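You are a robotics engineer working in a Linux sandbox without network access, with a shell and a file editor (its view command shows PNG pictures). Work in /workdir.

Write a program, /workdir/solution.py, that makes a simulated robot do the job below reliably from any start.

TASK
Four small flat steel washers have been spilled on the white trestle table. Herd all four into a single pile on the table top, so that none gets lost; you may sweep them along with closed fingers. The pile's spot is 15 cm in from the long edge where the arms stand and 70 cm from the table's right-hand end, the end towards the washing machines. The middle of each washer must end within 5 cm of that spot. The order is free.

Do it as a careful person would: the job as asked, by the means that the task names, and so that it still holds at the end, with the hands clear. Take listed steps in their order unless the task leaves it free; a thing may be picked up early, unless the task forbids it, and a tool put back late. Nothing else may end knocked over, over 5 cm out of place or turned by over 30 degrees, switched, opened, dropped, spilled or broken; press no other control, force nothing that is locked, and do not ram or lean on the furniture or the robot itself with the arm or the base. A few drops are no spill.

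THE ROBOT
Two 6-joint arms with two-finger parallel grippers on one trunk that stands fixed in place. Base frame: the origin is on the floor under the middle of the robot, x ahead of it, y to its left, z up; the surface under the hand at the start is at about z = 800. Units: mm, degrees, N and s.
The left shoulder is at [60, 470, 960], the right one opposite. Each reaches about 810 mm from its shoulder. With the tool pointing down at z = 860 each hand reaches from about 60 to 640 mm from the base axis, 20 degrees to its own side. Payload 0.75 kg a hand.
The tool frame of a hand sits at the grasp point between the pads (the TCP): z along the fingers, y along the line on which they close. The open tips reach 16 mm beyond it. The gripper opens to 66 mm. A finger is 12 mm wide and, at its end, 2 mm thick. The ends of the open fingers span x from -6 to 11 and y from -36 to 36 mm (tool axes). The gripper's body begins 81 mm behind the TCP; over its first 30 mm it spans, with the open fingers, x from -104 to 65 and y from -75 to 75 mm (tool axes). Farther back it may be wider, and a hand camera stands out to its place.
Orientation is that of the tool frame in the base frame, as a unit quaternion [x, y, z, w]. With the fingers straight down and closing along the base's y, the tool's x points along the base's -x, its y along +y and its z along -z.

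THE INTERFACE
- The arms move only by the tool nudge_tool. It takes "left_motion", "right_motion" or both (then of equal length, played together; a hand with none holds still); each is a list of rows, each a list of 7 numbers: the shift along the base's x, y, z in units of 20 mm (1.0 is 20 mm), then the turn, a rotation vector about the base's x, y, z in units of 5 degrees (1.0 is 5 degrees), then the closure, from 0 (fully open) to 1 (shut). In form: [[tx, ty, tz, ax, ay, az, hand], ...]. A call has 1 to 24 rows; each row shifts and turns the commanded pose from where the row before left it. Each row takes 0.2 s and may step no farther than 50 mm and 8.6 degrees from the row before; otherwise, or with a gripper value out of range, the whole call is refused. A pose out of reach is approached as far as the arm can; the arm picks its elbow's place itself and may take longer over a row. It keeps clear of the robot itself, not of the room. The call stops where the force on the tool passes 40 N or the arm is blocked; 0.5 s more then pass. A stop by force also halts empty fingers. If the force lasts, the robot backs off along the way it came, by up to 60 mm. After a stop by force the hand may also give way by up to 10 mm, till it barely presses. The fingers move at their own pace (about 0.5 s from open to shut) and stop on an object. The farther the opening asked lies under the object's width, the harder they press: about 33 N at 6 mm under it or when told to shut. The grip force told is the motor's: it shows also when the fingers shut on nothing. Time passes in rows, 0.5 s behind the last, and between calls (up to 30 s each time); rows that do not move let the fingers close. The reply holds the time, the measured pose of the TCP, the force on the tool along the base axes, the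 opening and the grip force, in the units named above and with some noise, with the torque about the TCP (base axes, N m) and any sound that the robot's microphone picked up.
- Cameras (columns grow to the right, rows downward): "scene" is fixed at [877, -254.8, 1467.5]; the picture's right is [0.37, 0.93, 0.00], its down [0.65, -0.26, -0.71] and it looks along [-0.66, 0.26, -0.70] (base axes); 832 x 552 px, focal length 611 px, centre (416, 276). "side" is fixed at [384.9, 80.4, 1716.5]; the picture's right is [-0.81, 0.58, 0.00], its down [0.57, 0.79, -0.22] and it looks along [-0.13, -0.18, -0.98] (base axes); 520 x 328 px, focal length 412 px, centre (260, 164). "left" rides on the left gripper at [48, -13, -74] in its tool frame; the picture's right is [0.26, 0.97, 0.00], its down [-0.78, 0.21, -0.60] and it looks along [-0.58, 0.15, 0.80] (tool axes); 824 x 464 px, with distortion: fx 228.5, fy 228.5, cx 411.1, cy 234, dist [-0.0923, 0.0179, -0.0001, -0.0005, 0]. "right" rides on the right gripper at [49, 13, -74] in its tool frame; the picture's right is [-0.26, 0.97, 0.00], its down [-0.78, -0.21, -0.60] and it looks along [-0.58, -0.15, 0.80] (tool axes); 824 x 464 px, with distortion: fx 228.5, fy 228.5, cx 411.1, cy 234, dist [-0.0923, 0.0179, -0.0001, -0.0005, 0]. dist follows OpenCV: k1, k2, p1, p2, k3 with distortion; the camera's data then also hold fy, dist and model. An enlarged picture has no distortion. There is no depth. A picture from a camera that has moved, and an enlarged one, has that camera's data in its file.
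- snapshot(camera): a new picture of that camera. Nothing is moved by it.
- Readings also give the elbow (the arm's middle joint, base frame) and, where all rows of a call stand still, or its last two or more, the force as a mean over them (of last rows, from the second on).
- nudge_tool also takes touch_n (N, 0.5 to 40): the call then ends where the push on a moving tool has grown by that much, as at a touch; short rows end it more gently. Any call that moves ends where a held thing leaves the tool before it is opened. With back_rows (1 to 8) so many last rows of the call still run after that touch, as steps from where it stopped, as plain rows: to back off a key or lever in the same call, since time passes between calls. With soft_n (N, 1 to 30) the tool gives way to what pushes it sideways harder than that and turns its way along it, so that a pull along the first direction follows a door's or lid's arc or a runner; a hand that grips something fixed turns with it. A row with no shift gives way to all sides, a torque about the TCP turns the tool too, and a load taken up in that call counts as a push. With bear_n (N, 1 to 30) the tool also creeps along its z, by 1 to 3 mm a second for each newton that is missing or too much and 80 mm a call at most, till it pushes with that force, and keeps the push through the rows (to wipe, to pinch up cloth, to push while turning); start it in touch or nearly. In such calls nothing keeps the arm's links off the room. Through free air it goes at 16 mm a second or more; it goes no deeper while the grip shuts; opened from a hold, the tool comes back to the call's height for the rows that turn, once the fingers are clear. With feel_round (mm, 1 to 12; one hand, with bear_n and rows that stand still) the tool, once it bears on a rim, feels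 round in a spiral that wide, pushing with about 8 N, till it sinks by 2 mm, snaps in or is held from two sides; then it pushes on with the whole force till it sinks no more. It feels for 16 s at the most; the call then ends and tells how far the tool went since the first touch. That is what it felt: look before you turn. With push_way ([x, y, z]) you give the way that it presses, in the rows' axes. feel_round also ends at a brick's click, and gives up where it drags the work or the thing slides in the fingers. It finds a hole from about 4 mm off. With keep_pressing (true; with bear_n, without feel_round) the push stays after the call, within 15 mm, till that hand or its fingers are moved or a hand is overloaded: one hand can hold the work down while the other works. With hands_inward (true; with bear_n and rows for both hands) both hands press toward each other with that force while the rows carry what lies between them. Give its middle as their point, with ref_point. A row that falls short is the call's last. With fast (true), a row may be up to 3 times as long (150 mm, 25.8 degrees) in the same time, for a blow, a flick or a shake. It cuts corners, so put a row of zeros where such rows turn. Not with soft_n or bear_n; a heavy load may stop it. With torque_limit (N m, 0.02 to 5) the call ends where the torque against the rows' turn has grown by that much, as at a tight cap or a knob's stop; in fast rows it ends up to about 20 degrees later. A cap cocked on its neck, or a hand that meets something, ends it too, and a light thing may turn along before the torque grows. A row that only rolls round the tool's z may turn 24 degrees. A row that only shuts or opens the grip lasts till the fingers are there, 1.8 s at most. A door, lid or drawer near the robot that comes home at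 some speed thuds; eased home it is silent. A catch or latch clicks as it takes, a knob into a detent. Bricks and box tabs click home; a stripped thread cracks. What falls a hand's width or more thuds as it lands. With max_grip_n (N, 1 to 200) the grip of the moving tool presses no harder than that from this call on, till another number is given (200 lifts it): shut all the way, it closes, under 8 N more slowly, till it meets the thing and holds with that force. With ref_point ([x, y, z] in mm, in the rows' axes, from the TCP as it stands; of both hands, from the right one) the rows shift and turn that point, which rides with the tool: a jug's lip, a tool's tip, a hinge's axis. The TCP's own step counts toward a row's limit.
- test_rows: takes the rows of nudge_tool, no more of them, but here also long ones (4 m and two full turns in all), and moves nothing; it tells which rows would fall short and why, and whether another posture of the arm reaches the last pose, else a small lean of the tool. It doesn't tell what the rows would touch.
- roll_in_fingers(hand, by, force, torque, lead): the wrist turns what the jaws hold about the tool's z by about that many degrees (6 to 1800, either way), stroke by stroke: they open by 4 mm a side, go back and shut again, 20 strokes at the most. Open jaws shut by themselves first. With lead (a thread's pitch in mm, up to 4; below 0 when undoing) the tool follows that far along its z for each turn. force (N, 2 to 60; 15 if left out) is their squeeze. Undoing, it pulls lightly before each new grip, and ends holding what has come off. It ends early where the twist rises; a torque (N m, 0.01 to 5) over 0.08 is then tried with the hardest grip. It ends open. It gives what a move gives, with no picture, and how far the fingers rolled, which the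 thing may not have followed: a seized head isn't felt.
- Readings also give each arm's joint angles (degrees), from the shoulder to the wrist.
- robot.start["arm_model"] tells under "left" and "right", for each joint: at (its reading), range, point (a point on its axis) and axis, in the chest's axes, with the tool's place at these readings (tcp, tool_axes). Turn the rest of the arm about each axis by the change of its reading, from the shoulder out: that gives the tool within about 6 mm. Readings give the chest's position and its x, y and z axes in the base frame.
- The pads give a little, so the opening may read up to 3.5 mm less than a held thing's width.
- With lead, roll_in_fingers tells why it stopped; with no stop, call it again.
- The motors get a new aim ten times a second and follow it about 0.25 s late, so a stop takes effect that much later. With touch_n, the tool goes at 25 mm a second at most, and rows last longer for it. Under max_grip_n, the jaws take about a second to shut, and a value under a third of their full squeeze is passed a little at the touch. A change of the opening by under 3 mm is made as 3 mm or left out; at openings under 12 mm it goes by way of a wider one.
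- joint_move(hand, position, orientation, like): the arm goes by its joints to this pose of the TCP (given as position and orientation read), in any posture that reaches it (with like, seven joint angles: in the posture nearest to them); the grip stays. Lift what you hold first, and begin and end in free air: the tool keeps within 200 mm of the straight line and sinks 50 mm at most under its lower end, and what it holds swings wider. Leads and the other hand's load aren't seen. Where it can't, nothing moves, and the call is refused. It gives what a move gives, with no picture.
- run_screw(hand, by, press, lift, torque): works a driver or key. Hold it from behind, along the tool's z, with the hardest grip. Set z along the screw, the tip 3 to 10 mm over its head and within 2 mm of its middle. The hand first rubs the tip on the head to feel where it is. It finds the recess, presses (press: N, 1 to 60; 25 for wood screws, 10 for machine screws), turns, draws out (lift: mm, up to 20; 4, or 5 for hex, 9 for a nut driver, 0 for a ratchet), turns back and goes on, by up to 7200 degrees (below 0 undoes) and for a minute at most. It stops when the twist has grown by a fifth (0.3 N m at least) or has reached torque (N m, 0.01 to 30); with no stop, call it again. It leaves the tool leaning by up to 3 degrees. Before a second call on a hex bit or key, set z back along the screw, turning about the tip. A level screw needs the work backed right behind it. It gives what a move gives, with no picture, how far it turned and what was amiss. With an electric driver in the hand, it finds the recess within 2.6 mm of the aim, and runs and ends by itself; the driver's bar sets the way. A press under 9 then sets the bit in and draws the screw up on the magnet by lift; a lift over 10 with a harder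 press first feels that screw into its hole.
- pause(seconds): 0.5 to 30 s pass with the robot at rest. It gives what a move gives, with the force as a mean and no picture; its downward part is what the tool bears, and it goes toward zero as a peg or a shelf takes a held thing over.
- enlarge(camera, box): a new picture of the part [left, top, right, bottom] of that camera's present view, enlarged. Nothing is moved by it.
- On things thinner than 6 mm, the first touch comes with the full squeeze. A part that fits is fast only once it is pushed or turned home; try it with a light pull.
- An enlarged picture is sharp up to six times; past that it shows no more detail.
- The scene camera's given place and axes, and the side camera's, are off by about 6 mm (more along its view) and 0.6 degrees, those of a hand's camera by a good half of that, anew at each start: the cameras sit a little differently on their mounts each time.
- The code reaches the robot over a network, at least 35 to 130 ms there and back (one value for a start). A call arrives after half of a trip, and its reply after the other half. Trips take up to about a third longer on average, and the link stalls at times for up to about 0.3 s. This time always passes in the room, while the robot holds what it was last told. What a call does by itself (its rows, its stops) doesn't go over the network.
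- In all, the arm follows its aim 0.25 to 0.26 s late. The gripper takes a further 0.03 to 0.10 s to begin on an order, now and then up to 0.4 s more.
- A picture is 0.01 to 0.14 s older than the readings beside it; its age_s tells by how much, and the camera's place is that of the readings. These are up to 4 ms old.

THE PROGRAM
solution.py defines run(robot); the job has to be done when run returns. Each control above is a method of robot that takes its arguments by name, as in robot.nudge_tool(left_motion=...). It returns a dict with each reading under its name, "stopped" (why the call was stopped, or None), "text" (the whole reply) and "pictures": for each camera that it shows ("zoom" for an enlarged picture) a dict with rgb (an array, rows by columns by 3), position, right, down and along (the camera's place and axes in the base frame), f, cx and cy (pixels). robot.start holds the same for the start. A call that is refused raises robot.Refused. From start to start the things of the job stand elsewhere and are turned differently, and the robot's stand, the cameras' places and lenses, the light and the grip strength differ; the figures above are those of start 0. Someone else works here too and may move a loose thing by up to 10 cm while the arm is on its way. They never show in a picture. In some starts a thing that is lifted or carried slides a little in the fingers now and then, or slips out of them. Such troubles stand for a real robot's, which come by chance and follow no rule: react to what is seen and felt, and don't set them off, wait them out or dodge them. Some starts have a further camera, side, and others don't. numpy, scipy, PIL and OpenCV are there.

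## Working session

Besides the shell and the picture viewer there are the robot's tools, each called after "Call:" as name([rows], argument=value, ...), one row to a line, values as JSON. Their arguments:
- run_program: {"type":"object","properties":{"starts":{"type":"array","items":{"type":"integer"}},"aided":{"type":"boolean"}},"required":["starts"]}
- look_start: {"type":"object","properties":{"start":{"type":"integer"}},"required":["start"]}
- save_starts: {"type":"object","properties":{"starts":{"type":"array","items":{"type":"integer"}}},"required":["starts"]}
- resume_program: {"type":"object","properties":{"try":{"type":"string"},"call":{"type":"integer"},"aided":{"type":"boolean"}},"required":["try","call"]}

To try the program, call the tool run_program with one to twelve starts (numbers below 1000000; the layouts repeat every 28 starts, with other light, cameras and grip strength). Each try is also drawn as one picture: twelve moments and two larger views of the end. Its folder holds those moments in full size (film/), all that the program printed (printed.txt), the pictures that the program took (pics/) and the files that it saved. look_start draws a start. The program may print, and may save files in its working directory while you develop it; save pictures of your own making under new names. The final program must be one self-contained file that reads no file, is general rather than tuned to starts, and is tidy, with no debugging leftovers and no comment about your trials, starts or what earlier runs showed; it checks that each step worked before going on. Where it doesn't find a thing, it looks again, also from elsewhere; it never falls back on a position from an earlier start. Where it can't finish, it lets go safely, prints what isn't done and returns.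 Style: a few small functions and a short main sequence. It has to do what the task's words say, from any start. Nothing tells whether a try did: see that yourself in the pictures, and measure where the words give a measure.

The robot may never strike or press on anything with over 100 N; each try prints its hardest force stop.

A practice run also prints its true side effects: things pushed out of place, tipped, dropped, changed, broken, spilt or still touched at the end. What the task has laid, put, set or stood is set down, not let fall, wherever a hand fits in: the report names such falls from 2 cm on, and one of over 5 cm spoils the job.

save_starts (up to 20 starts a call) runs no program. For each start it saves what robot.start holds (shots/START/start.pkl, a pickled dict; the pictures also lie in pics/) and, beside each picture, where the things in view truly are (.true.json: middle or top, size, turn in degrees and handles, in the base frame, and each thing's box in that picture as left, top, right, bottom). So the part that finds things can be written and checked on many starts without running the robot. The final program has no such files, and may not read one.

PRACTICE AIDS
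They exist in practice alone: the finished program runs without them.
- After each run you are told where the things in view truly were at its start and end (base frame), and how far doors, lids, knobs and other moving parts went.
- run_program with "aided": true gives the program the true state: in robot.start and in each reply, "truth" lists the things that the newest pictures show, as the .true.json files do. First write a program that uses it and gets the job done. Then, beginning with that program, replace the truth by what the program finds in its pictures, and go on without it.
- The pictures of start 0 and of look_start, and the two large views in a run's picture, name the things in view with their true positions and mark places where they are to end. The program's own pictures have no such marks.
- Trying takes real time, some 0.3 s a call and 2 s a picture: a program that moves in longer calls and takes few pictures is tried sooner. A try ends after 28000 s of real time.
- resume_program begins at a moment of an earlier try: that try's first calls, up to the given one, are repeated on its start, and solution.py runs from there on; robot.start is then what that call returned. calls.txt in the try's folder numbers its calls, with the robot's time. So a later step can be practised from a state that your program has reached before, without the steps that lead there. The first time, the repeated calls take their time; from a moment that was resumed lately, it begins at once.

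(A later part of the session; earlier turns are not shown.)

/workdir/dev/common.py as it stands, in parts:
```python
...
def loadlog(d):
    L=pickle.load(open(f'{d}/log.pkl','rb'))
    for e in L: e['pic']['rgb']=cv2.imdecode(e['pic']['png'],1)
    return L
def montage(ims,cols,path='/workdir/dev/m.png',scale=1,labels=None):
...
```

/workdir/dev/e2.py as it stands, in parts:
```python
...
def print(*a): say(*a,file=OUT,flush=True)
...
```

Call:
run_program(starts=[10,63,58,6,16,5,8,11,3,7], aided=true)

```text
start 10: the program ran to its end; ended at 131 s after 106 calls; force stops 0; side effects: none; picture: runs/007_start10/film.png
truly, at the start (base frame, mm): fender washer middle [375.0, 130.0, 801.0], turned 115.0 degrees; trestle table top [600.0, 25.0, 800.0], turned -90.0 degrees; fender washer middle [392.0, -96.0, 801.0], turned -67.0 degrees; fender washer middle [456.0, 93.0, 801.0], turned 175.0 degrees; fender washer middle [428.0, 219.0, 801.0], turned -173.0 degrees; radio tuning knob middle [333.0, -383.0, 856.0], turned to 0.0 degrees (shut 0.0, open 270.0); magazine catch middle [574.0, -243.0, 830.0], slid to -0.0 (shut 0.0, open 4.0); oak sill middle [514.0, 450.0, 808.0], turned -90.0 degrees; radio volume knob middle [331.0, -429.0, 856.0], turned to 0.0 degrees (shut 0.0, open 270.0); wax tin middle [644.0, 150.0, 814.0], turned -90.0 degrees; nailer magazine middle [642.0, -243.0, 842.0], slid to 0.1 (shut 0.0, open 70.0); radio middle [278.0, -480.0, 896.0], turned 88.0 degrees; primed baseboard middle [674.0, 450.0, 808.0], turned -90.0 degrees
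truly, at the end (base frame, mm): fender washer middle [361.0, 10.0, 801.0], turned 116.0 degrees; trestle table top [600.0, 25.0, 800.0], turned -90.0 degrees; fender washer middle [367.0, -15.0, 801.0], turned -64.0 degrees; fender washer middle [329.0, 12.0, 801.0], turned 180.0 degrees; fender washer middle [340.0, -10.0, 801.0], turned -172.0 degrees; radio tuning knob middle [333.0, -383.0, 856.0], turned to 0.0 degrees (shut 0.0, open 270.0); radio volume knob middle [331.0, -429.0, 856.0], turned to 0.0 degrees (shut 0.0, open 270.0); radio middle [278.0, -480.0, 896.0], turned 88.0 degrees; oak sill middle [514.0, 450.0, 808.0], turned -90.0 degrees; magazine catch middle [574.0, -243.0, 830.0], slid to -0.0 (shut 0.0, open 4.0); nailer magazine middle [642.0, -243.0, 842.0], slid to 0.1 (shut 0.0, open 70.0)
truly, parts that move: radio tuning knob turns from 0 (shut) to 270 (open) degrees: 0 at the start, 0 to 0 on the way, 0 at the end; magazine catch slides from 0 (shut) to 4 (open) mm: -0 at the start, -0 to -0 on the way, -0 at the end; radio volume knob turns from 0 (shut) to 270 (open) degrees: 0 at the start, 0 to 0 on the way, 0 at the end; nailer magazine slides from 0 (shut) to 70 (open) mm: 0.1 at the start, 0.1 to 0.1 on the way, 0.1 at the end; nailer trigger slides from 0 (shut) to 6 (open) mm: -0 at the start, -0 to -0 on the way, -0 at the end; nailer nose slides from 0 (shut) to 6 (open) mm: -0 at the start, -0 to -0 on the way, -0 at the end; compressor fan turns from 0 (shut) to 360 (open) degrees: 0 at the start, 0 to 0 on the way, 0 at the end
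MOVED []
RESULT [15, 23, 24, 14]

start 63: the program ran to its end; ended at 159 s after 127 calls; force stops 0; side effects: none; picture: runs/007_start63/film.png
truly, at the start (base frame, mm): fender washer middle [260.0, 124.0, 801.0], turned -26.0 degrees; trestle table top [600.0, -25.0, 800.0], turned -90.0 degrees; fender washer middle [305.0, -249.0, 801.0], turned 165.0 degrees; fender washer middle [503.0, 102.0, 801.0], turned 155.0 degrees; fender washer middle [393.0, 248.0, 801.0], turned -97.0 degrees; wax tin middle [600.0, 142.0, 814.0], turned -90.0 degrees; oak sill middle [470.0, 442.0, 808.0], turned -90.0 degrees; primed baseboard middle [630.0, 442.0, 808.0], turned -90.0 degrees; door casing piece middle [715.0, 30.0, 807.0], turned -86.0 degrees; radio tuning knob middle [333.0, -433.0, 856.0], turned to 0.0 degrees (shut 0.0, open 270.0); magazine catch middle [574.0, -293.0, 830.0], slid to -0.0 (shut 0.0, open 4.0)
truly, at the end (base frame, mm): fender washer middle [332.0, -40.0, 801.0], turned -25.0 degrees; trestle table top [600.0, -25.0, 800.0], turned -90.0 degrees; fender washer middle [330.0, -68.0, 801.0], turned 162.0 degrees; fender washer middle [364.0, -34.0, 801.0], turned 153.0 degrees; fender washer middle [360.0, -66.0, 801.0], turned -116.0 degrees; radio tuning knob middle [333.0, -433.0, 856.0], turned to 0.0 degrees (shut 0.0, open 270.0); radio middle [278.0, -530.0, 896.0], turned 88.0 degrees; oak sill middle [470.0, 442.0, 808.0], turned -90.0 degrees; magazine catch middle [574.0, -293.0, 830.0], slid to -0.0 (shut 0.0, open 4.0); nailer magazine middle [642.0, -293.0, 842.0], slid to 0.1 (shut 0.0, open 70.0); primed baseboard middle [630.0, 442.0, 808.0], turned -90.0 degrees; wax tin middle [600.0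, 142.0, 814.0], turned -90.0 degrees; brad nailer middle [680.0, -365.0, 830.0], turned -90.0 degrees; nailer trigger middle [700.0, -378.0, 830.0], slid to -0.0 (shut 0.0, open 6.0)
truly, parts that move: radio tuning knob turns from 0 (shut) to 270 (open) degrees: 0 at the start, 0 to 0 on the way, 0 at the end; magazine catch slides from 0 (shut) to 4 (open) mm: -0 at the start, -0 to -0 on the way, -0 at the end; nailer magazine slides from 0 (shut) to 70 (open) mm: 0.1 at the start, 0.1 to 0.1 on the way, 0.1 at the end; nailer trigger slides from 0 (shut) to 6 (open) mm: -0 at the start, -0 to -0 on the way, -0 at the end; nailer nose slides from 0 (shut) to 6 (open) mm: -0 at the start, -0 to -0 on the way, -0 at the end; radio volume knob turns from 0 (shut) to 270 (open) degrees: 0 at the start, 0 to 0 on the way, 0 at the end; compressor fan turns from 0 (shut) to 360 (open) degrees: 0 at the start, 0 to 0 on the way, 0 at the end
MOVED []
RESULT [21, 27, 21, 19]

start 58: the program ran to its end; ended at 130 s after 106 calls; force stops 0; side effects: none; picture: runs/007_start58/film.png
truly, at the start (base frame, mm): fender washer middle [304.0, 151.0, 801.0], turned -112.0 degrees; trestle table top [600.0, 25.0, 800.0], turned -90.0 degrees; fender washer middle [348.0, -108.0, 801.0], turned -57.0 degrees; fender washer middle [547.0, 114.0, 801.0], turned -73.0 degrees; fender washer middle [431.0, 171.0, 801.0], turned -46.0 degrees; magazine catch middle [574.0, -243.0, 830.0], slid to -0.0 (shut 0.0, open 4.0); radio tuning knob middle [333.0, -383.0, 856.0], turned to 0.0 degrees (shut 0.0, open 270.0); wax tin middle [627.0, 150.0, 814.0], turned -90.0 degrees; oak sill middle [497.0, 450.0, 808.0], turned -90.0 degrees; nailer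 magazine middle [642.0, -243.0, 842.0], slid to 0.1 (shut 0.0, open 70.0); radio volume knob middle [331.0, -429.0, 856.0], turned to 0.0 degrees (shut 0.0, open 270.0); radio middle [278.0, -480.0, 896.0], turned 88.0 degrees; primed baseboard middle [657.0, 450.0, 808.0], turned -90.0 degrees
truly, at the end (base frame, mm): fender washer middle [335.0, 9.0, 801.0], turned -109.0 degrees; trestle table top [600.0, 25.0, 800.0], turned -90.0 degrees; fender washer middle [328.0, -17.0, 801.0], turned -64.0 degrees; fender washer middle [364.0, -12.0, 801.0], turned -74.0 degrees; fender washer middle [360.0, 12.0, 801.0], turned -50.0 degrees; radio tuning knob middle [333.0, -383.0, 856.0], turned to 0.0 degrees (shut 0.0, open 270.0); radio middle [278.0, -480.0, 896.0], turned 88.0 degrees; oak sill middle [497.0, 450.0, 808.0], turned -90.0 degrees; magazine catch middle [574.0, -243.0, 830.0], slid to -0.0 (shut 0.0, open 4.0); nailer magazine middle [642.0, -243.0, 842.0], slid to 0.1 (shut 0.0, open 70.0); wax tin middle [627.0, 150.0, 814.0], turned -90.0 degrees; primed baseboard middle [657.0, 450.0, 808.0], turned -90.0 degrees
truly, parts that move: magazine catch slides from 0 (shut) to 4 (open) mm: -0 at the start, -0 to -0 on the way, -0 at the end; radio tuning knob turns from 0 (shut) to 270 (open) degrees: 0 at the start, 0 to 0 on the way, 0 at the end; nailer magazine slides from 0 (shut) to 70 (open) mm: 0.1 at the start, 0.1 to 0.1 on the way, 0.1 at the end; radio volume knob turns from 0 (shut) to 270 (open) degrees: 0 at the start, 0 to 0 on the way, 0 at the end; nailer trigger slides from 0 (shut) to 6 (open) mm: -0 at the start, -0 to -0 on the way, -0 at the end; nailer nose slides from 0 (shut) to 6 (open) mm: -0 at the start, -0 to -0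 on the way, -0 at the end; compressor fan turns from 0 (shut) to 360 (open) degrees: 0 at the start, 0 to 0 on the way, 0 at the end
MOVED []
RESULT [17, 28, 18, 16]

start 6: the program ran to its end; ended at 157 s after 126 calls; force stops 0; side effects: none; picture: runs/007_start6/film.png
truly, at the start (base frame, mm): fender washer middle [265.0, 110.0, 801.0], turned 179.0 degrees; trestle table top [600.0, 25.0, 800.0], turned -90.0 degrees; fender washer middle [311.0, -142.0, 801.0], turned -126.0 degrees; fender washer middle [449.0, 19.0, 801.0], turned 114.0 degrees; fender washer middle [427.0, 152.0, 801.0], turned -34.0 degrees; wax tin middle [536.0, 150.0, 814.0], turned -90.0 degrees; oak sill middle [406.0, 450.0, 808.0], turned -90.0 degrees; radio tuning knob middle [333.0, -383.0, 856.0], turned to 0.0 degrees (shut 0.0, open 270.0); magazine catch middle [574.0, -243.0, 830.0], slid to -0.0 (shut 0.0, open 4.0); primed baseboard middle [566.0, 450.0, 808.0], turned -90.0 degrees; radio volume knob middle [331.0, -429.0, 856.0], turned to 0.0 degrees (shut 0.0, open 270.0); door casing piece middle [651.0, 38.0, 807.0], turned -86.0 degrees; nailer magazine middle [642.0, -243.0, 842.0], slid to 0.1 (shut 0.0, open 70.0); radio middle [278.0, -480.0, 896.0], turned 88.0 degrees
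truly, at the end (base frame, mm): fender washer middle [336.0, 13.0, 801.0], turned 179.0 degrees; trestle table top [600.0, 25.0, 800.0], turned -90.0 degrees; fender washer middle [328.0, -13.0, 801.0], turned -127.0 degrees; fender washer middle [368.0, 15.0, 801.0], turned 114.0 degrees; fender washer middle [360.0, -12.0, 801.0], turned -33.0 degrees; radio tuning knob middle [333.0, -383.0, 856.0], turned to 0.0 degrees (shut 0.0, open 270.0); radio middle [278.0, -480.0, 896.0], turned 88.0 degrees; oak sill middle [406.0, 450.0, 808.0], turned -90.0 degrees; magazine catch middle [574.0, -243.0, 830.0], slid to -0.0 (shut 0.0, open 4.0); primed baseboard middle [566.0, 450.0, 808.0], turned -90.0 degrees; wax tin middle [536.0, 150.0, 814.0], turned -90.0 degrees; nailer magazine middle [642.0, -243.0, 842.0], slid to 0.1 (shut 0.0, open 70.0)
truly, parts that move: radio tuning knob turns from 0 (shut) to 270 (open) degrees: 0 at the start, 0 to 0 on the way, 0 at the end; magazine catch slides from 0 (shut) to 4 (open) mm: -0 at the start, -0 to -0 on the way, -0 at the end; radio volume knob turns from 0 (shut) to 270 (open) degrees: 0 at the start, 0 to 0 on the way, 0 at the end; nailer magazine slides from 0 (shut) to 70 (open) mm: 0.1 at the start, 0.1 to 0.1 on the way, 0.1 at the end; nailer trigger slides from 0 (shut) to 6 (open) mm: -0 at the start, -0 to -0 on the way, -0 at the end; nailer nose slides from 0 (shut) to 6 (open) mm: -0 at the start, -0 to -0 on the way, -0 at the end; compressor fan turns from 0 (shut) to 360 (open) degrees: 0 at the start, 0 to 0 on the way, 0 at the end
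MOVED [('hover25', [[292.0, 155.0], [311.0, -142.0], [368.0, 15.0], [427.0, 152.0]])]
RESULT [19, 26, 23, 16]

start 16: the program ran to its end; ended at 150 s after 123 calls; force stops 0; side effects: none; picture: runs/007_start16/film.png
truly, at the start (base frame, mm): fender washer middle [324.0, 139.0, 801.0], turned -157.0 degrees; trestle table top [650.0, 25.0, 800.0], turned -90.0 degrees; fender washer middle [335.0, -136.0, 801.0], turned -98.0 degrees; fender washer middle [528.0, 23.0, 801.0], turned -49.0 degrees; fender washer middle [467.0, 202.0, 801.0], turned 51.0 degrees; radio tuning knob middle [383.0, -383.0, 856.0], turned to 0.0 degrees (shut 0.0, open 270.0); wax tin middle [599.0, 150.0, 814.0], turned -90.0 degrees; magazine catch middle [624.0, -243.0, 830.0], slid to -0.0 (shut 0.0, open 4.0); radio middle [328.0, -480.0, 896.0], turned 88.0 degrees; oak sill middle [469.0, 450.0, 808.0], turned -90.0 degrees; nailer magazine middle [692.0, -243.0, 842.0], slid to 0.1 (shut 0.0, open 70.0)
truly, at the end (base frame, mm): fender washer middle [383.0, 10.0, 801.0], turned -158.0 degrees; trestle table top [650.0, 25.0, 800.0], turned -90.0 degrees; fender washer middle [382.0, -17.0, 801.0], turned -107.0 degrees; fender washer middle [414.0, -15.0, 801.0], turned -44.0 degrees; fender washer middle [410.0, 11.0, 801.0], turned 50.0 degrees; radio tuning knob middle [383.0, -383.0, 856.0], turned to 0.0 degrees (shut 0.0, open 270.0); radio middle [328.0, -480.0, 896.0], turned 88.0 degrees; oak sill middle [469.0, 450.0, 808.0], turned -90.0 degrees; magazine catch middle [624.0, -243.0, 830.0], slid to -0.0 (shut 0.0, open 4.0); wax tin middle [599.0, 150.0, 814.0], turned -90.0 degrees; primed baseboard middle [629.0, 450.0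, 808.0], turned -90.0 degrees
truly, parts that move: radio tuning knob turns from 0 (shut) to 270 (open) degrees: 0 at the start, 0 to 0 on the way, 0 at the end; magazine catch slides from 0 (shut) to 4 (open) mm: -0 at the start, -0 to -0 on the way, -0 at the end; nailer magazine slides from 0 (shut) to 70 (open) mm: 0.1 at the start, 0.1 to 0.1 on the way, 0.1 at the end; nailer trigger slides from 0 (shut) to 6 (open) mm: -0 at the start, -0 to -0 on the way, -0 at the end; nailer nose slides from 0 (shut) to 6 (open) mm: -0 at the start, -0 to -0 on the way, -0 at the end; radio volume knob turns from 0 (shut) to 270 (open) degrees: 0 at the start, 0 to 0 on the way, 0 at the end; compressor fan turns from 0 (shut) to 360 (open) degrees: 0 at the start, 0 to 0 on the way, 0 at the end
MOVED [('hover25', [[324.0, 139.0], [335.0, -136.0], [485.0, -15.0], [467.0, 202.0]]), ('down', [[324.0, 139.0], [335.0, -136.0], [477.0, -26.0], [467.0, 202.0]])]
RESULT [20, 25, 21, 15]

start 5: the program ran to its end; ended at 159 s after 125 calls; force stops 1, the hardest at 40 N; side effects: none; picture: runs/007_start5/film.png
truly, at the start (base frame, mm): fender washer middle [223.0, 130.0, 801.0], turned 90.0 degrees; trestle table top [600.0, 25.0, 800.0], turned -90.0 degrees; fender washer middle [289.0, -134.0, 801.0], turned -9.0 degrees; fender washer middle [463.0, 30.0, 801.0], turned 132.0 degrees; fender washer middle [359.0, 181.0, 801.0], turned -100.0 degrees; wax tin middle [549.0, 150.0, 814.0], turned -90.0 degrees; radio tuning knob middle [333.0, -383.0, 856.0], turned to 0.0 degrees (shut 0.0, open 270.0); oak sill middle [419.0, 450.0, 808.0], turned -90.0 degrees; magazine catch middle [574.0, -243.0, 830.0], slid to -0.0 (shut 0.0,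 open 4.0); radio volume knob middle [331.0, -429.0, 856.0], turned to 0.0 degrees (shut 0.0, open 270.0); radio middle [278.0, -480.0, 896.0], turned 88.0 degrees
truly, at the end (base frame, mm): fender washer middle [360.0, -3.0, 801.0], turned 88.0 degrees; trestle table top [600.0, 25.0, 800.0], turned -90.0 degrees; fender washer middle [329.0, -16.0, 801.0], turned -9.0 degrees; fender washer middle [364.0, 22.0, 801.0], turned 122.0 degrees; fender washer middle [338.0, 16.0, 801.0], turned -100.0 degrees; radio tuning knob middle [333.0, -383.0, 856.0], turned to 0.0 degrees (shut 0.0, open 270.0); radio volume knob middle [331.0, -429.0, 856.0], turned to 0.0 degrees (shut 0.0, open 270.0); radio middle [278.0, -480.0, 896.0], turned 88.0 degrees; oak sill middle [419.0, 450.0, 808.0], turned -90.0 degrees; magazine catch middle [574.0, -243.0, 830.0], slid to -0.0 (shut 0.0, open 4.0); primed baseboard middle [579.0, 450.0, 808.0], turned -90.0 degrees; wax tin middle [549.0, 150.0, 814.0], turned -90.0 degrees; nailer magazine middle [642.0, -243.0, 842.0], slid to 0.1 (shut 0.0, open 70.0)
truly, parts that move: radio tuning knob turns from 0 (shut) to 270 (open) degrees: 0 at the start, 0 to 0 on the way, 0 at the end; magazine catch slides from 0 (shut) to 4 (open) mm: -0 at the start, -0 to -0 on the way, -0 at the end; radio volume knob turns from 0 (shut) to 270 (open) degrees: 0 at the start, 0 to 0 on the way, 0 at the end; nailer magazine slides from 0 (shut) to 70 (open) mm: 0.1 at the start, 0.1 to 0.1 on the way, 0.1 at the end; nailer trigger slides from 0 (shut) to 6 (open) mm: -0 at the start, -0 to -0 on the way, -0 at the end; nailer nose slides from 0 (shut) to 6 (open) mm: -0 at the start, -0 to -0 on the way, -0 at the end; compressor fan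 turns from 0 (shut) to 360 (open) degrees: 0 at the start, 0 to 0 on the way, 0 at the end
MOVED [('hover25', [[261.0, 171.0], [329.0, -16.0], [366.0, 15.0], [338.0, 16.0]]), ('down', [[279.0, 190.0], [329.0, -16.0], [366.0, 15.0], [338.0, 16.0]])]
RESULT [10, 26, 26, 20]

start 8: the program ran to its end; ended at 138 s after 106 calls; force stops 0; side effects: none; picture: runs/007_start8/film.png
truly, at the start (base frame, mm): fender washer middle [297.0, 196.0, 801.0], turned 133.0 degrees; trestle table top [600.0, 25.0, 800.0], turned -90.0 degrees; fender washer middle [278.0, -169.0, 801.0], turned 122.0 degrees; fender washer middle [389.0, 112.0, 801.0], turned -82.0 degrees; fender washer middle [329.0, 211.0, 801.0], turned -126.0 degrees; oak sill middle [387.0, 450.0, 808.0], turned -90.0 degrees; wax tin middle [517.0, 150.0, 814.0], turned -90.0 degrees; primed baseboard middle [547.0, 450.0, 808.0], turned -90.0 degrees; radio tuning knob middle [333.0, -383.0, 856.0], turned to 0.0 degrees (shut 0.0, open 270.0); door casing piece middle [632.0, 38.0, 807.0], turned -86.0 degrees; magazine catch middle [574.0, -243.0, 830.0], slid to -0.0 (shut 0.0, open 4.0); radio volume knob middle [331.0, -429.0, 856.0], turned to 0.0 degrees (shut 0.0, open 270.0)
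truly, at the end (base frame, mm): fender washer middle [335.0, 12.0, 801.0], turned 128.0 degrees; trestle table top [600.0, 25.0, 800.0], turned -90.0 degrees; fender washer middle [330.0, -16.0, 801.0], turned 120.0 degrees; fender washer middle [364.0, 15.0, 801.0], turned -83.0 degrees; fender washer middle [359.0, -8.0, 801.0], turned -135.0 degrees; radio tuning knob middle [333.0, -383.0, 856.0], turned to 0.0 degrees (shut 0.0, open 270.0); radio middle [278.0, -480.0, 896.0], turned 88.0 degrees; oak sill middle [387.0, 450.0, 808.0], turned -90.0 degrees; magazine catch middle [574.0, -243.0, 830.0], slid to -0.0 (shut 0.0, open 4.0); primed baseboard middle [547.0, 450.0, 808.0], turned -90.0 degrees; wax tin middle [517.0, 150.0, 814.0], turned -90.0 degrees; nailer magazine middle [642.0, -243.0, 842.0], slid to 0.1 (shut 0.0, open 70.0)
truly, parts that move: radio tuning knob turns from 0 (shut) to 270 (open) degrees: 0 at the start, 0 to 0 on the way, 0 at the end; magazine catch slides from 0 (shut) to 4 (open) mm: -0 at the start, -0 to -0 on the way, -0 at the end; radio volume knob turns from 0 (shut) to 270 (open) degrees: 0 at the start, 0 to 0 on the way, 0 at the end; nailer magazine slides from 0 (shut) to 70 (open) mm: 0.1 at the start, 0.1 to 0.1 on the way, 0.1 at the end; nailer trigger slides from 0 (shut) to 6 (open) mm: -0 at the start, -0 to -0 on the way, -0 at the end; nailer nose slides from 0 (shut) to 6 (open) mm: -0 at the start, -0 to -0 on the way, -0 at the end; compressor fan turns from 0 (shut) to 360 (open) degrees: 0 at the start, 0 to 0 on the way, 0 at the end
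MOVED []
RESULT [19, 26, 21, 12]

start 11: the program ran to its end; ended at 172 s after 143 calls; force stops 0; side effects: none; picture: runs/007_start11/film.png
truly, at the start (base frame, mm): fender washer middle [276.0, 43.0, 801.0], turned -133.0 degrees; trestle table top [600.0, -25.0, 800.0], turned -90.0 degrees; fender washer middle [270.0, -349.0, 801.0], turned 111.0 degrees; fender washer middle [503.0, 23.0, 801.0], turned 93.0 degrees; fender washer middle [377.0, 162.0, 801.0], turned -81.0 degrees; radio tuning knob middle [333.0, -433.0, 856.0], turned to 0.0 degrees (shut 0.0, open 270.0); magazine catch middle [574.0, -293.0, 830.0], slid to -0.0 (shut 0.0, open 4.0); radio volume knob middle [331.0, -479.0, 856.0], turned to 0.0 degrees (shut 0.0, open 270.0); nailer magazine middle [642.0, -293.0, 842.0], slid to 0.1 (shut 0.0, open 70.0); radio middle [278.0, -530.0, 896.0], turned 88.0 degrees; wax tin middle [600.0, 55.0, 814.0], turned -90.0 degrees; oak sill middle [470.0, 355.0, 808.0], turned -90.0 degrees; brad nailer middle [680.0, -365.0, 830.0], turned -90.0 degrees; nailer trigger middle [700.0, -378.0, 830.0], slid to -0.0 (shut 0.0, open 6.0); nailer nose middle [750.0, -269.0, 830.0], slid to -0.0 (shut 0.0, open 6.0); primed baseboard middle [630.0, 355.0, 808.0], turned -90.0 degrees
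truly, at the end (base frame, mm): fender washer middle [339.0, -38.0, 801.0], turned -135.0 degrees; trestle table top [600.0, -25.0, 800.0], turned -90.0 degrees; fender washer middle [329.0, -63.0, 801.0], turned 114.0 degrees; fender washer middle [367.0, -37.0, 801.0], turned 92.0 degrees; fender washer middle [361.0, -64.0, 801.0], turned -79.0 degrees; radio tuning knob middle [333.0, -433.0, 856.0], turned to 0.0 degrees (shut 0.0, open 270.0); radio volume knob middle [331.0, -479.0, 856.0], turned to 0.0 degrees (shut 0.0, open 270.0); radio middle [278.0, -530.0, 896.0], turned 88.0 degrees; oak sill middle [470.0, 355.0, 808.0], turned -90.0 degrees; magazine catch middle [574.0, -293.0, 830.0], slid to -0.0 (shut 0.0, open 4.0); nailer magazine middle [642.0, -293.0, 842.0], slid to 0.1 (shut 0.0, open 70.0); primed baseboard middle [630.0, 355.0, 808.0], turned -90.0 degrees; brad nailer middle [680.0, -365.0, 830.0], turned -90.0 degrees; nailer trigger middle [700.0, -378.0, 830.0], slid to -0.0 (shut 0.0, open 6.0)
truly, parts that move: radio tuning knob turns from 0 (shut) to 270 (open) degrees: 0 at the start, 0 to 0 on the way, 0 at the end; magazine catch slides from 0 (shut) to 4 (open) mm: -0 at the start, -0 to -0 on the way, -0 at the end; radio volume knob turns from 0 (shut) to 270 (open) degrees: 0 at the start, 0 to 0 on the way, 0 at the end; nailer magazine slides from 0 (shut) to 70 (open) mm: 0.1 at the start, 0.1 to 0.1 on the way, 0.1 at the end; nailer trigger slides from 0 (shut) to 6 (open) mm: -0 at the start, -0 to -0 on the way, -0 at the end; nailer nose slides from 0 (shut) to 6 (open) mm: -0 at the start, -0 to -0 on the way, -0 at the end; compressor fan turns from 0 (shut) to 360 (open) degrees: 0 at the start, 0 to 0 on the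 way, 0 at the end
MOVED []
RESULT [16, 25, 21, 18]

start 3: the program ran to its end; ended at 129 s after 105 calls; force stops 0; side effects: none; picture: runs/007_start3/film.png
truly, at the start (base frame, mm): fender washer middle [238.0, 41.0, 801.0], turned 136.0 degrees; trestle table top [600.0, -75.0, 800.0], turned -90.0 degrees; fender washer middle [249.0, -141.0, 801.0], turned -94.0 degrees; fender washer middle [478.0, -99.0, 801.0], turned -58.0 degrees; fender washer middle [282.0, 184.0, 801.0], turned -78.0 degrees; wax tin middle [557.0, 50.0, 814.0], turned -90.0 degrees; oak sill middle [427.0, 350.0, 808.0], turned -90.0 degrees; magazine catch middle [574.0, -343.0, 830.0], slid to -0.0 (shut 0.0, open 4.0); radio tuning knob middle [333.0, -483.0, 856.0], turned to 0.0 degrees (shut 0.0, open 270.0); nailer magazine middle [642.0, -343.0, 842.0], slid to 0.1 (shut 0.0, open 70.0); radio volume knob middle [331.0, -529.0, 856.0], turned to 0.0 degrees (shut 0.0, open 270.0); primed baseboard middle [587.0, 350.0, 808.0], turned -90.0 degrees; door casing piece middle [672.0, -62.0, 807.0], turned -86.0 degrees
truly, at the end (base frame, mm): fender washer middle [338.0, -91.0, 801.0], turned 139.0 degrees; trestle table top [600.0, -75.0, 800.0], turned -90.0 degrees; fender washer middle [335.0, -119.0, 801.0], turned -95.0 degrees; fender washer middle [361.0, -80.0, 801.0], turned -64.0 degrees; fender washer middle [359.0, -104.0, 801.0], turned -84.0 degrees; radio tuning knob middle [333.0, -483.0, 856.0], turned to 0.0 degrees (shut 0.0, open 270.0); oak sill middle [427.0, 350.0, 808.0], turned -90.0 degrees; radio middle [278.0, -580.0, 896.0], turned 88.0 degrees; magazine catch middle [574.0, -343.0, 830.0], slid to -0.0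 (shut 0.0, open 4.0); primed baseboard middle [587.0, 350.0, 808.0], turned -90.0 degrees; nailer magazine middle [642.0, -343.0, 842.0], slid to 0.1 (shut 0.0, open 70.0)
truly, parts that move: magazine catch slides from 0 (shut) to 4 (open) mm: -0 at the start, -0 to -0 on the way, -0 at the end; radio tuning knob turns from 0 (shut) to 270 (open) degrees: 0 at the start, 0 to 0 on the way, 0 at the end; nailer magazine slides from 0 (shut) to 70 (open) mm: 0.1 at the start, 0.1 to 0.1 on the way, 0.1 at the end; radio volume knob turns from 0 (shut) to 270 (open) degrees: 0 at the start, 0 to 0 on the way, 0 at the end; nailer nose slides from 0 (shut) to 6 (open) mm: -0 at the start, -0 to -0 on the way, -0 at the end; nailer trigger slides from 0 (shut) to 6 (open) mm: -0 at the start, -0 to -0 on the way, -0 at the end; compressor fan turns from 0 (shut) to 360 (open) degrees: 0 at the start, 0 to 0 on the way, 0 at the end
MOVED []
RESULT [15, 24, 23, 10]

start 7: the program ran to its end; ended at 198 s after 162 calls; force stops 0; side effects: none; picture: runs/007_start7/film.png
truly, at the start (base frame, mm): fender washer middle [260.0, 124.0, 801.0], turned -26.0 degrees; trestle table top [600.0, -25.0, 800.0], turned -90.0 degrees; fender washer middle [305.0, -249.0, 801.0], turned 165.0 degrees; fender washer middle [503.0, 102.0, 801.0], turned 155.0 degrees; fender washer middle [393.0, 248.0, 801.0], turned -97.0 degrees; magazine catch middle [574.0, -293.0, 830.0], slid to -0.0 (shut 0.0, open 4.0); radio tuning knob middle [333.0, -433.0, 856.0], turned to 0.0 degrees (shut 0.0, open 270.0); wax tin middle [600.0, 142.0, 814.0], turned -90.0 degrees; nailer magazine middle [642.0, -293.0, 842.0], slid to 0.1 (shut 0.0, open 70.0);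 radio volume knob middle [331.0, -479.0, 856.0], turned to 0.0 degrees (shut 0.0, open 270.0); oak sill middle [470.0, 442.0, 808.0], turned -90.0 degrees; radio middle [278.0, -530.0, 896.0], turned 88.0 degrees; door casing piece middle [715.0, 30.0, 807.0], turned -86.0 degrees
truly, at the end (base frame, mm): fender washer middle [332.0, -39.0, 801.0], turned -27.0 degrees; trestle table top [600.0, -25.0, 800.0], turned -90.0 degrees; fender washer middle [327.0, -66.0, 801.0], turned 155.0 degrees; fender washer middle [368.0, -32.0, 801.0], turned 158.0 degrees; fender washer middle [395.0, -81.0, 801.0], turned -114.0 degrees; radio tuning knob middle [333.0, -433.0, 856.0], turned to 0.0 degrees (shut 0.0, open 270.0); radio volume knob middle [331.0, -479.0, 856.0], turned to 0.0 degrees (shut 0.0, open 270.0); radio middle [278.0, -530.0, 896.0], turned 88.0 degrees; oak sill middle [470.0, 442.0, 808.0], turned -90.0 degrees; magazine catch middle [574.0, -293.0, 830.0], slid to -0.0 (shut 0.0, open 4.0); nailer magazine middle [642.0, -293.0, 842.0], slid to 0.1 (shut 0.0, open 70.0); primed baseboard middle [630.0, 442.0, 808.0], turned -90.0 degrees; wax tin middle [600.0, 142.0, 814.0], turned -90.0 degrees; brad nailer middle [680.0, -365.0, 830.0], turned -90.0 degrees; nailer trigger middle [700.0, -378.0, 830.0], slid to -0.0 (shut 0.0, open 6.0)
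truly, parts that move: magazine catch slides from 0 (shut) to 4 (open) mm: -0 at the start, -0 to -0 on the way, -0 at the end; radio tuning knob turns from 0 (shut) to 270 (open) degrees: 0 at the start, 0 to 0 on the way, 0 at the end; nailer magazine slides from 0 (shut) to 70 (open) mm: 0.1 at the start, 0.1 to 0.1 on the way, 0.1 at the end; radio volume knob turns from 0 (shut) to 270 (open) degrees: 0 at the start, 0 to 0 on the way, 0 at the end; nailer trigger slides from 0 (shut) to 6 (open) mm: -0 at the start, -0 to -0 on the way, -0 at the end; nailer nose slides from 0 (shut) to 6 (open) mm: -0 at the start, -0 to -0 on the way, -0 at the end; compressor fan turns from 0 (shut) to 360 (open) degrees: 0 at the start, 0 to 0 on the way, 0 at the end
MOVED []
RESULT [21, 28, 25, 55]
```

```bash
cd /workdir; grep -B7 -A4 STOP runs/007_start5/out.txt | cut -c1-220; echo ------; awk '/^W/{n++} n>=4 && n<=5' runs/007_start7/out.txt | cut -c1-170; echo; for s in 11 63; do grep -E 'aim|bear' runs/007_start$s/out.txt | awk 'NR%3!=1' | cut -c1-100; echo; done
```

```text
  left move [ 335.8   15.2 1020. ] [-5.  9.] err [ 5.8 -6.6 -0.4] rot [-0.1 -0.3  0.1] F [1.2, -3.6, -3.1]
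  left move [ 223.  130. 1020.] [0. 0.] err [ 1.8 -1.4 16.6] rot [-0.6 -0.6  0.3] F [8.3, -15.9, 5.7]
  left move [218.7 142.9 880. ] [0. 0.] err [-3.5  3.1  9.7] rot [-1.8 -1.   0. ] F [1.9, -1.0, 6.4]
  left move [221.6 134.3 825. ] [0. 0.] err [-2.5  3.9 -1.6] rot [0.6 0.3 0.1] F [-3.6, 7.5, 3.6]
  left move [261. 171. 803.] [0. 0.] err [ 1.7 -3.8  2.6] rot [-0.3 -0.3 -0.2] F [1.1, -2.8, 6.0]
   bear [262.8 167.8 798.4] [-0.1, -1.16, 10.32]
   bear [262.8 167.8 798.4] [-0.77, -0.41, 11.09]
STOP stopped in row 4 (left hand): the force on the tool passed its limit at 40 N (the readings are from after the stop); the commanded pose is now the measured one
  left move [321.8  54.5 798.4] [0. 0.] err [-51.  101.8   0. ] rot [0.6 0.2 0. ] F [9.0, -13.4, 1.1]
  left move [404.2  35.2 798.4] [0. 0.] err [-9.3  0.6 -0.3] rot [-0.1  0.5 -0.2] F [-17.7, 18.9, 5.9]
  left move [397.7 -49.2 798.1] [-10.  15.] err [10.   7.4  2.3] rot [ 0.3 -0.4  0.7] F [-14.3, 24.4, 7.6]
  left move [377.9 -29.4 800.4] [-3.  5.] err [12.7 -3.6 -1.4] rot [-1.6 -1.5  0.4] F [9.5, -5.8, 7.2]
------
W [[332.0, -39.0], [333.0, -67.0], [368.0, -32.0], [393.0, 248.0]]
  left move [ 355.9  -39.  1020. ] [-17.  29.] err [ 3.9 -6.4 -1.9] rot [0.2 0.1 0.2] F [0.4, 1.7, -7.3]
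  left move [ 393.  248. 1020.] [0. 0.] err [ 1.3 -3.1 20.4] rot [-2.3 -0.5 -0.2] F [13.5, -10.5, 3.8]
  left move [391.3 236.9 880. ] [0. 0.] err [-2.3  4.2 13.1] rot [-0.8 -1.1  0.1] F [2.4, -0.7, 6.4]
  left move [392.4 244.3 825. ] [0. 0.] err [-2.3 -1.5 -1.7] rot [ 0.   0.1 -0.5] F [2.3, -1.7, 5.7]
  left move [393. 248. 803.] [0. 0.] err [-1.2 -0.4  1.4] rot [-0.1  0.   0. ] F [1.7, -3.4, 6.0]
   bear [392.8 247.4 801.6] [1.15, -1.77, 10.07]
   bear [392.9 247.4 801.6] [0.73, -1.31, 10.47]
  left move [359.2  13.8 801.6] [0. 0.] err [5.7 7.1 1.2] rot [ 0.5 -0.3  0.7] F [-10.4, 20.0, 9.2]
  left move [411.5 -30.1 802.8] [-9. 13.] err [-8.9 -4.6  1.1] rot [ 0.1  0.4 -0.6] F [-15.3, 19.5, 10.7]
  left move [395.8 -96.5 803.9] [-19.  33.] err [9.7 3.4 2.1] rot [-0.4 -0.3  0.6] F [-6.1, 14.5, 8.6]
  left move [376.  -76.7 806. ] [-13.  23.] err [ 8.8 -3.5 -2.2] rot [-1.3 -0.9  0.6] F [18.7, -23.3, 7.3]
  left move [361.9 -62.6 803.8] [-8. 14.] err [-3.1  0.9 -1. ] rot [ 0.2  0.4 -0. ] F [-4.6, 12.9, 7.2]
   aim [362. -62.] got [333. -67.]
  left move [358.8 -61.7 900. ] [-12.  21.] err [-11.9   6.4 -40.6] rot [ 4.   2.6 -1. ] F [3.1, -6.3, -5.7]
   after lift [332. -67.]
W [[332.0, -39.0], [332.0, -67.0], [368.0, -32.0], [407.0, -94.0]]
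  left move [ 346.9  -55.3 1020. ] [-18.  33.] err [ 3.3 -9.1  0.6] rot [ 0.1 -0.2 -0.1] F [1.1, 0.6, -8.4]
  left move [ 300.  330. 1020.] [0. 0.] err [ 1.6 -3.1 28.5] rot [-2.5 -0.8  0.1] F [10.0, -6.5, 4.6]
  right move [ 407.  -94. 1020.] [-1. -1.] err [-3.7 -3.6 -0.1] rot [ 0.5 -0.3  0.2] F [-18.4, -20.4, -11.1]
  right move [402.9 -97.9 880. ] [0. 0.] err [-1.   0.4  3.9] rot [ 0.1 -0.5 -0.1] F [3.2, 3.5, 6.5]
  right move [405.6 -95.3 825. ] [0. 0.] err [ 0.4  2.3 -0.9] rot [-0.1 -0.1  0. ] F [3.2, 3.0, 6.1]
  right move [407. -94. 803.] [0. 0.] err [-0.8 -1.5  0.5] rot [-0.2 -0.1 -0.1] F [0.5, 0.6, 4.7]
   bear [406.9 -94.9 799.9] [4.92, 6.19, 10.87]
   bear [406.9 -94.9 799.9] [5.27, 6.23, 10.26]
  right move [401.3 -90.6 799.9] [0. 0.] err [ 5.3 -4.1  0. ] rot [ 0.  -0.2 -0.1] F [-5.9, -9.9, 5.9]
  right move [395.8 -96.9 799.9] [0. 0.] err [8.4 1.5 0.1] rot [ 0.6 -0.9 -0.1] F [21.4, 15.8, 9.0]
  right move [376.  -77.1 800. ] [0. 0.] err [ 5.6 -7.5 -0. ] rot [-0.1 -0.3 -0.6] F [10.3, -1.8, 6.6]
  right move [361.9 -62.9 800. ] [0. 0.] err [-3.2 -3.3  0. ] rot [-0.6  0.5 -0.2] F [-4.6, -22.1, 9.9]
   aim [362. -62.] got [332. -67.]
  right move [358.7 -66.3 900. ] [0. 0.] err [-17.4   6.2 -30.8] rot [-2.2  2.8  1.1] F [-1.9, -3.7, -8.2]
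   after lift [368. -32.]

   bear [275.9  42.2 803.2] [0.45, 2.76, 10.29]
   aim [338. -38.] got [336. -37.]
   bear [507.2  18.3 802.6] [10.84, -11.66, 9.96]
   aim [364.1 -35.9] got [370. -38.]
   bear [377.9 161.2 799.4] [2.47, -1.12, 10.52]
   aim [362. -62.] got [367. -37.]
   bear [409.8 -83.1 802.2] [-1.34, -0.04, 10.04]
   aim [362. -62.] got [363. -65.]
   bear [ 269.3 -348.9  795. ] [-1.52, 1.79, 12.41]
   aim [333.7 -66.3] got [324. -77.]
   bear [327.  -76.5 802.5] [-1.97, -1.85, 10.16]
   aim [333.7 -66.3] got [329. -63.]

   bear [261.5 123.4 802.7] [1.46, -2.49, 10.77]
   aim [338. -38.] got [332. -43.]
   bear [ 306.  -249.7  801.2] [3.74, 3.86, 12.07]
   aim [333.7 -66.3] got [333. -66.]
   bear [503.8  99.9 802. ] [13.27, -10.85, 9.75]
   aim [364.1 -35.9] got [370. -35.]
   bear [392.3 247.4 801.4] [-0.04, 0.0, 10.46]
   aim [362. -62.] got [364. -34.]
   bear [407.4 -96.2 801.8] [-3.03, -2.29, 10.01]
   aim [362. -62.] got [362. -65.]
```

```bash
cd /workdir; python3 - <<'E'
import sys; sys.path.insert(0,'/workdir/dev')
from common import *
ims=[];lab=[]
for st,idx in ((7,(3,4,5)),(11,(2,4)),(63,(3,)),(5,(3,))):
    L=loadlog(f'/workdir/runs/007_start{st}')
    H=[i for i,e in enumerate(L) if e['label']=='hover80']
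    for k in idx:
        for e in L[H[k]:H[k]+5]:
            ims.append(e['pic']['rgb'][70:270,260:560]); lab.append(f"{st} {k} {e['cam']} {e['label']}")
montage(ims,5,labels=lab)
E
```

```text
(no output)
```

View /workdir/dev/m.png

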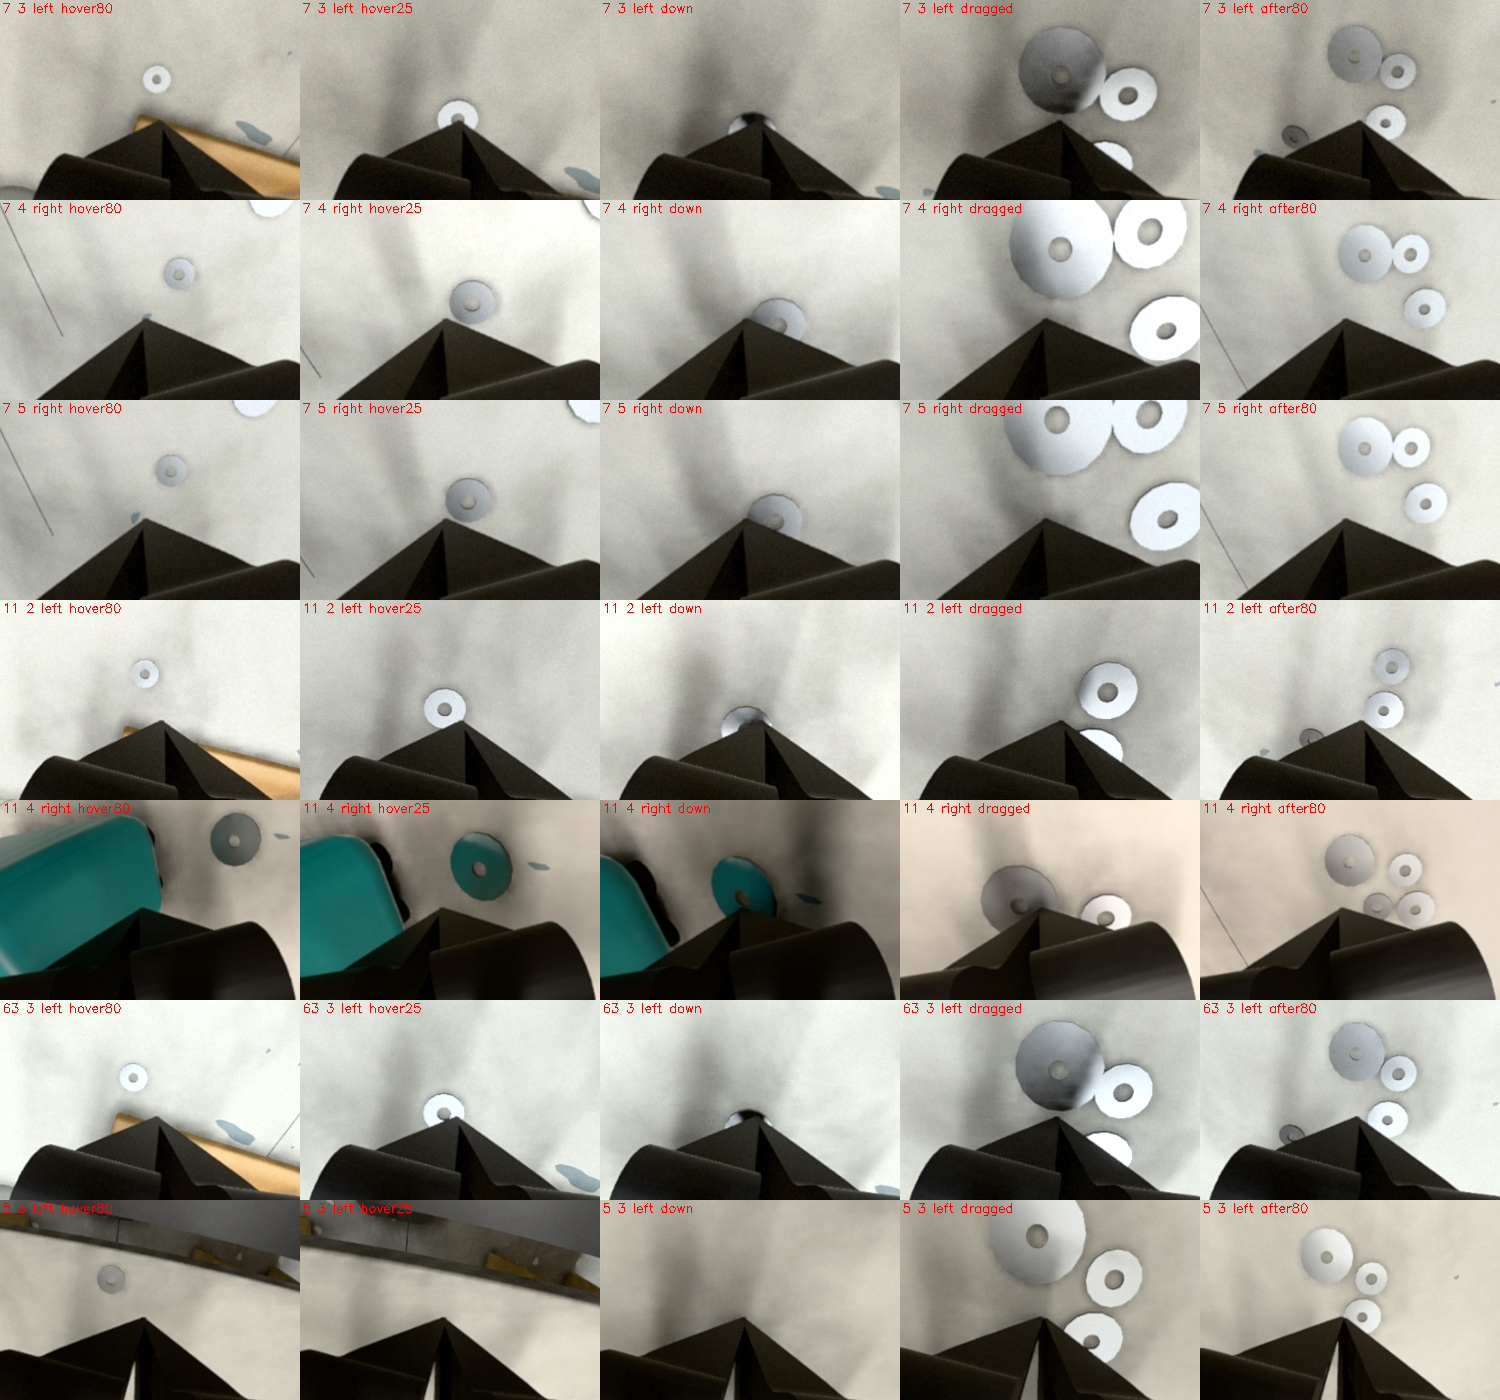

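```bash
cd /workdir; cat > dev/vis.py <<'E'
import numpy as np, cv2
from scipy import ndimage, signal
from scipy.spatial.transform import Rotation as Rot
TOP=800.; FACE=802.
def pixels(pic,pts):
    d=pts-pic['position']; depth=d@pic['along']
    x,y=(d@pic[a]/np.maximum(depth,1) for a in('right','down'))
    r2=x*x+y*y; k1,k2=pic.get('dist',(0,0))[:2]; g=1+k1*r2+k2*r2*r2
    u,v=pic['cx']+pic['f']*g*x,pic['cy']+pic['f']*g*y
    return np.where(depth>1,u,-1).astype('f4'),v.astype('f4')
def top_view(pic,low,high,step,z=FACE):
    xs,ys=(np.arange(a,b,step) for a,b in zip(low,high))
    pts=np.stack([*np.meshgrid(xs,ys,indexing='ij'),np.full((len(xs),len(ys)),z)],-1)
    u,v=pixels(pic,pts); h,w=pic['rgb'].shape[:2]
    seen=(u>1)&(u<w-2)&(v>1)&(v<h-2)
    if 'fingers' in pic: seen&=cv2.remap(pic['fingers'],u,v,cv2.INTER_NEAREST)==0
    return cv2.remap(pic['rgb'].astype('f4'),u,v,cv2.INTER_CUBIC,borderMode=cv2.BORDER_REPLICATE),seen
def find_apex(rgb):
    g=cv2.GaussianBlur(rgb.max(2),(0,0),1.0)
    h,w=g.shape; lab,_=ndimage.label(ndimage.binary_opening(g<0.45*np.percentile(g,85),np.ones((3,3))))
    m=lab==lab[int(h*.55),w//2-25]
    win=m[140:260,w//2-45:w//2+45]; v=np.nonzero(win.any(1))[0][0]
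    return np.array([w//2-45+np.nonzero(win[v:v+2])[1].mean(),140+v]),m
E
cat > /tmp/a.py <<'E'
import sys; sys.path.insert(0,'/workdir/dev')
from common import *; from vis import *
np.set_printoptions(precision=1,suppress=True,linewidth=200)
ims=[]
for d in sorted(glob.glob('runs/00[67]*')):
    L=loadlog(d)
    for c in('left','right'):
        E=[e for e in L if e['cam']==c and e['label'] in('park','survey','edgehigh','edgelow','pile')]
        A=np.array([find_apex(e['pic']['rgb'])[0] for e in E])
        e=E[0]; R=Rot.from_quat(e['read'][c+'_orientation']); P=e['read'][c+'_position']+R.apply([6,0,17])
        print(d[5:],c,A.tolist(),np.array(pixels(e['pic'],P)))
        im=E[1]['pic']['rgb'].copy(); m=find_apex(im)[1]; im[m]=im[m]*.5+[100,0,0]; ims.append(im)
montage(ims,5,scale=.38)
E
python3 /tmp/a.py | sed -E 's/([0-9]\.[0-9])[0-9]+/\1/g'
```

```text
Traceback (most recent call last):
  File "/tmp/a.py", line 10, in <module>
    e=E[0]; R=Rot.from_quat(e['read'][c+'_orientation']); P=e['read'][c+'_position']+R.apply([6,0,17])
                            ~~~~~~~~~^^^^^^^^^^^^^^^^^^
KeyError: 'left_orientation'
```

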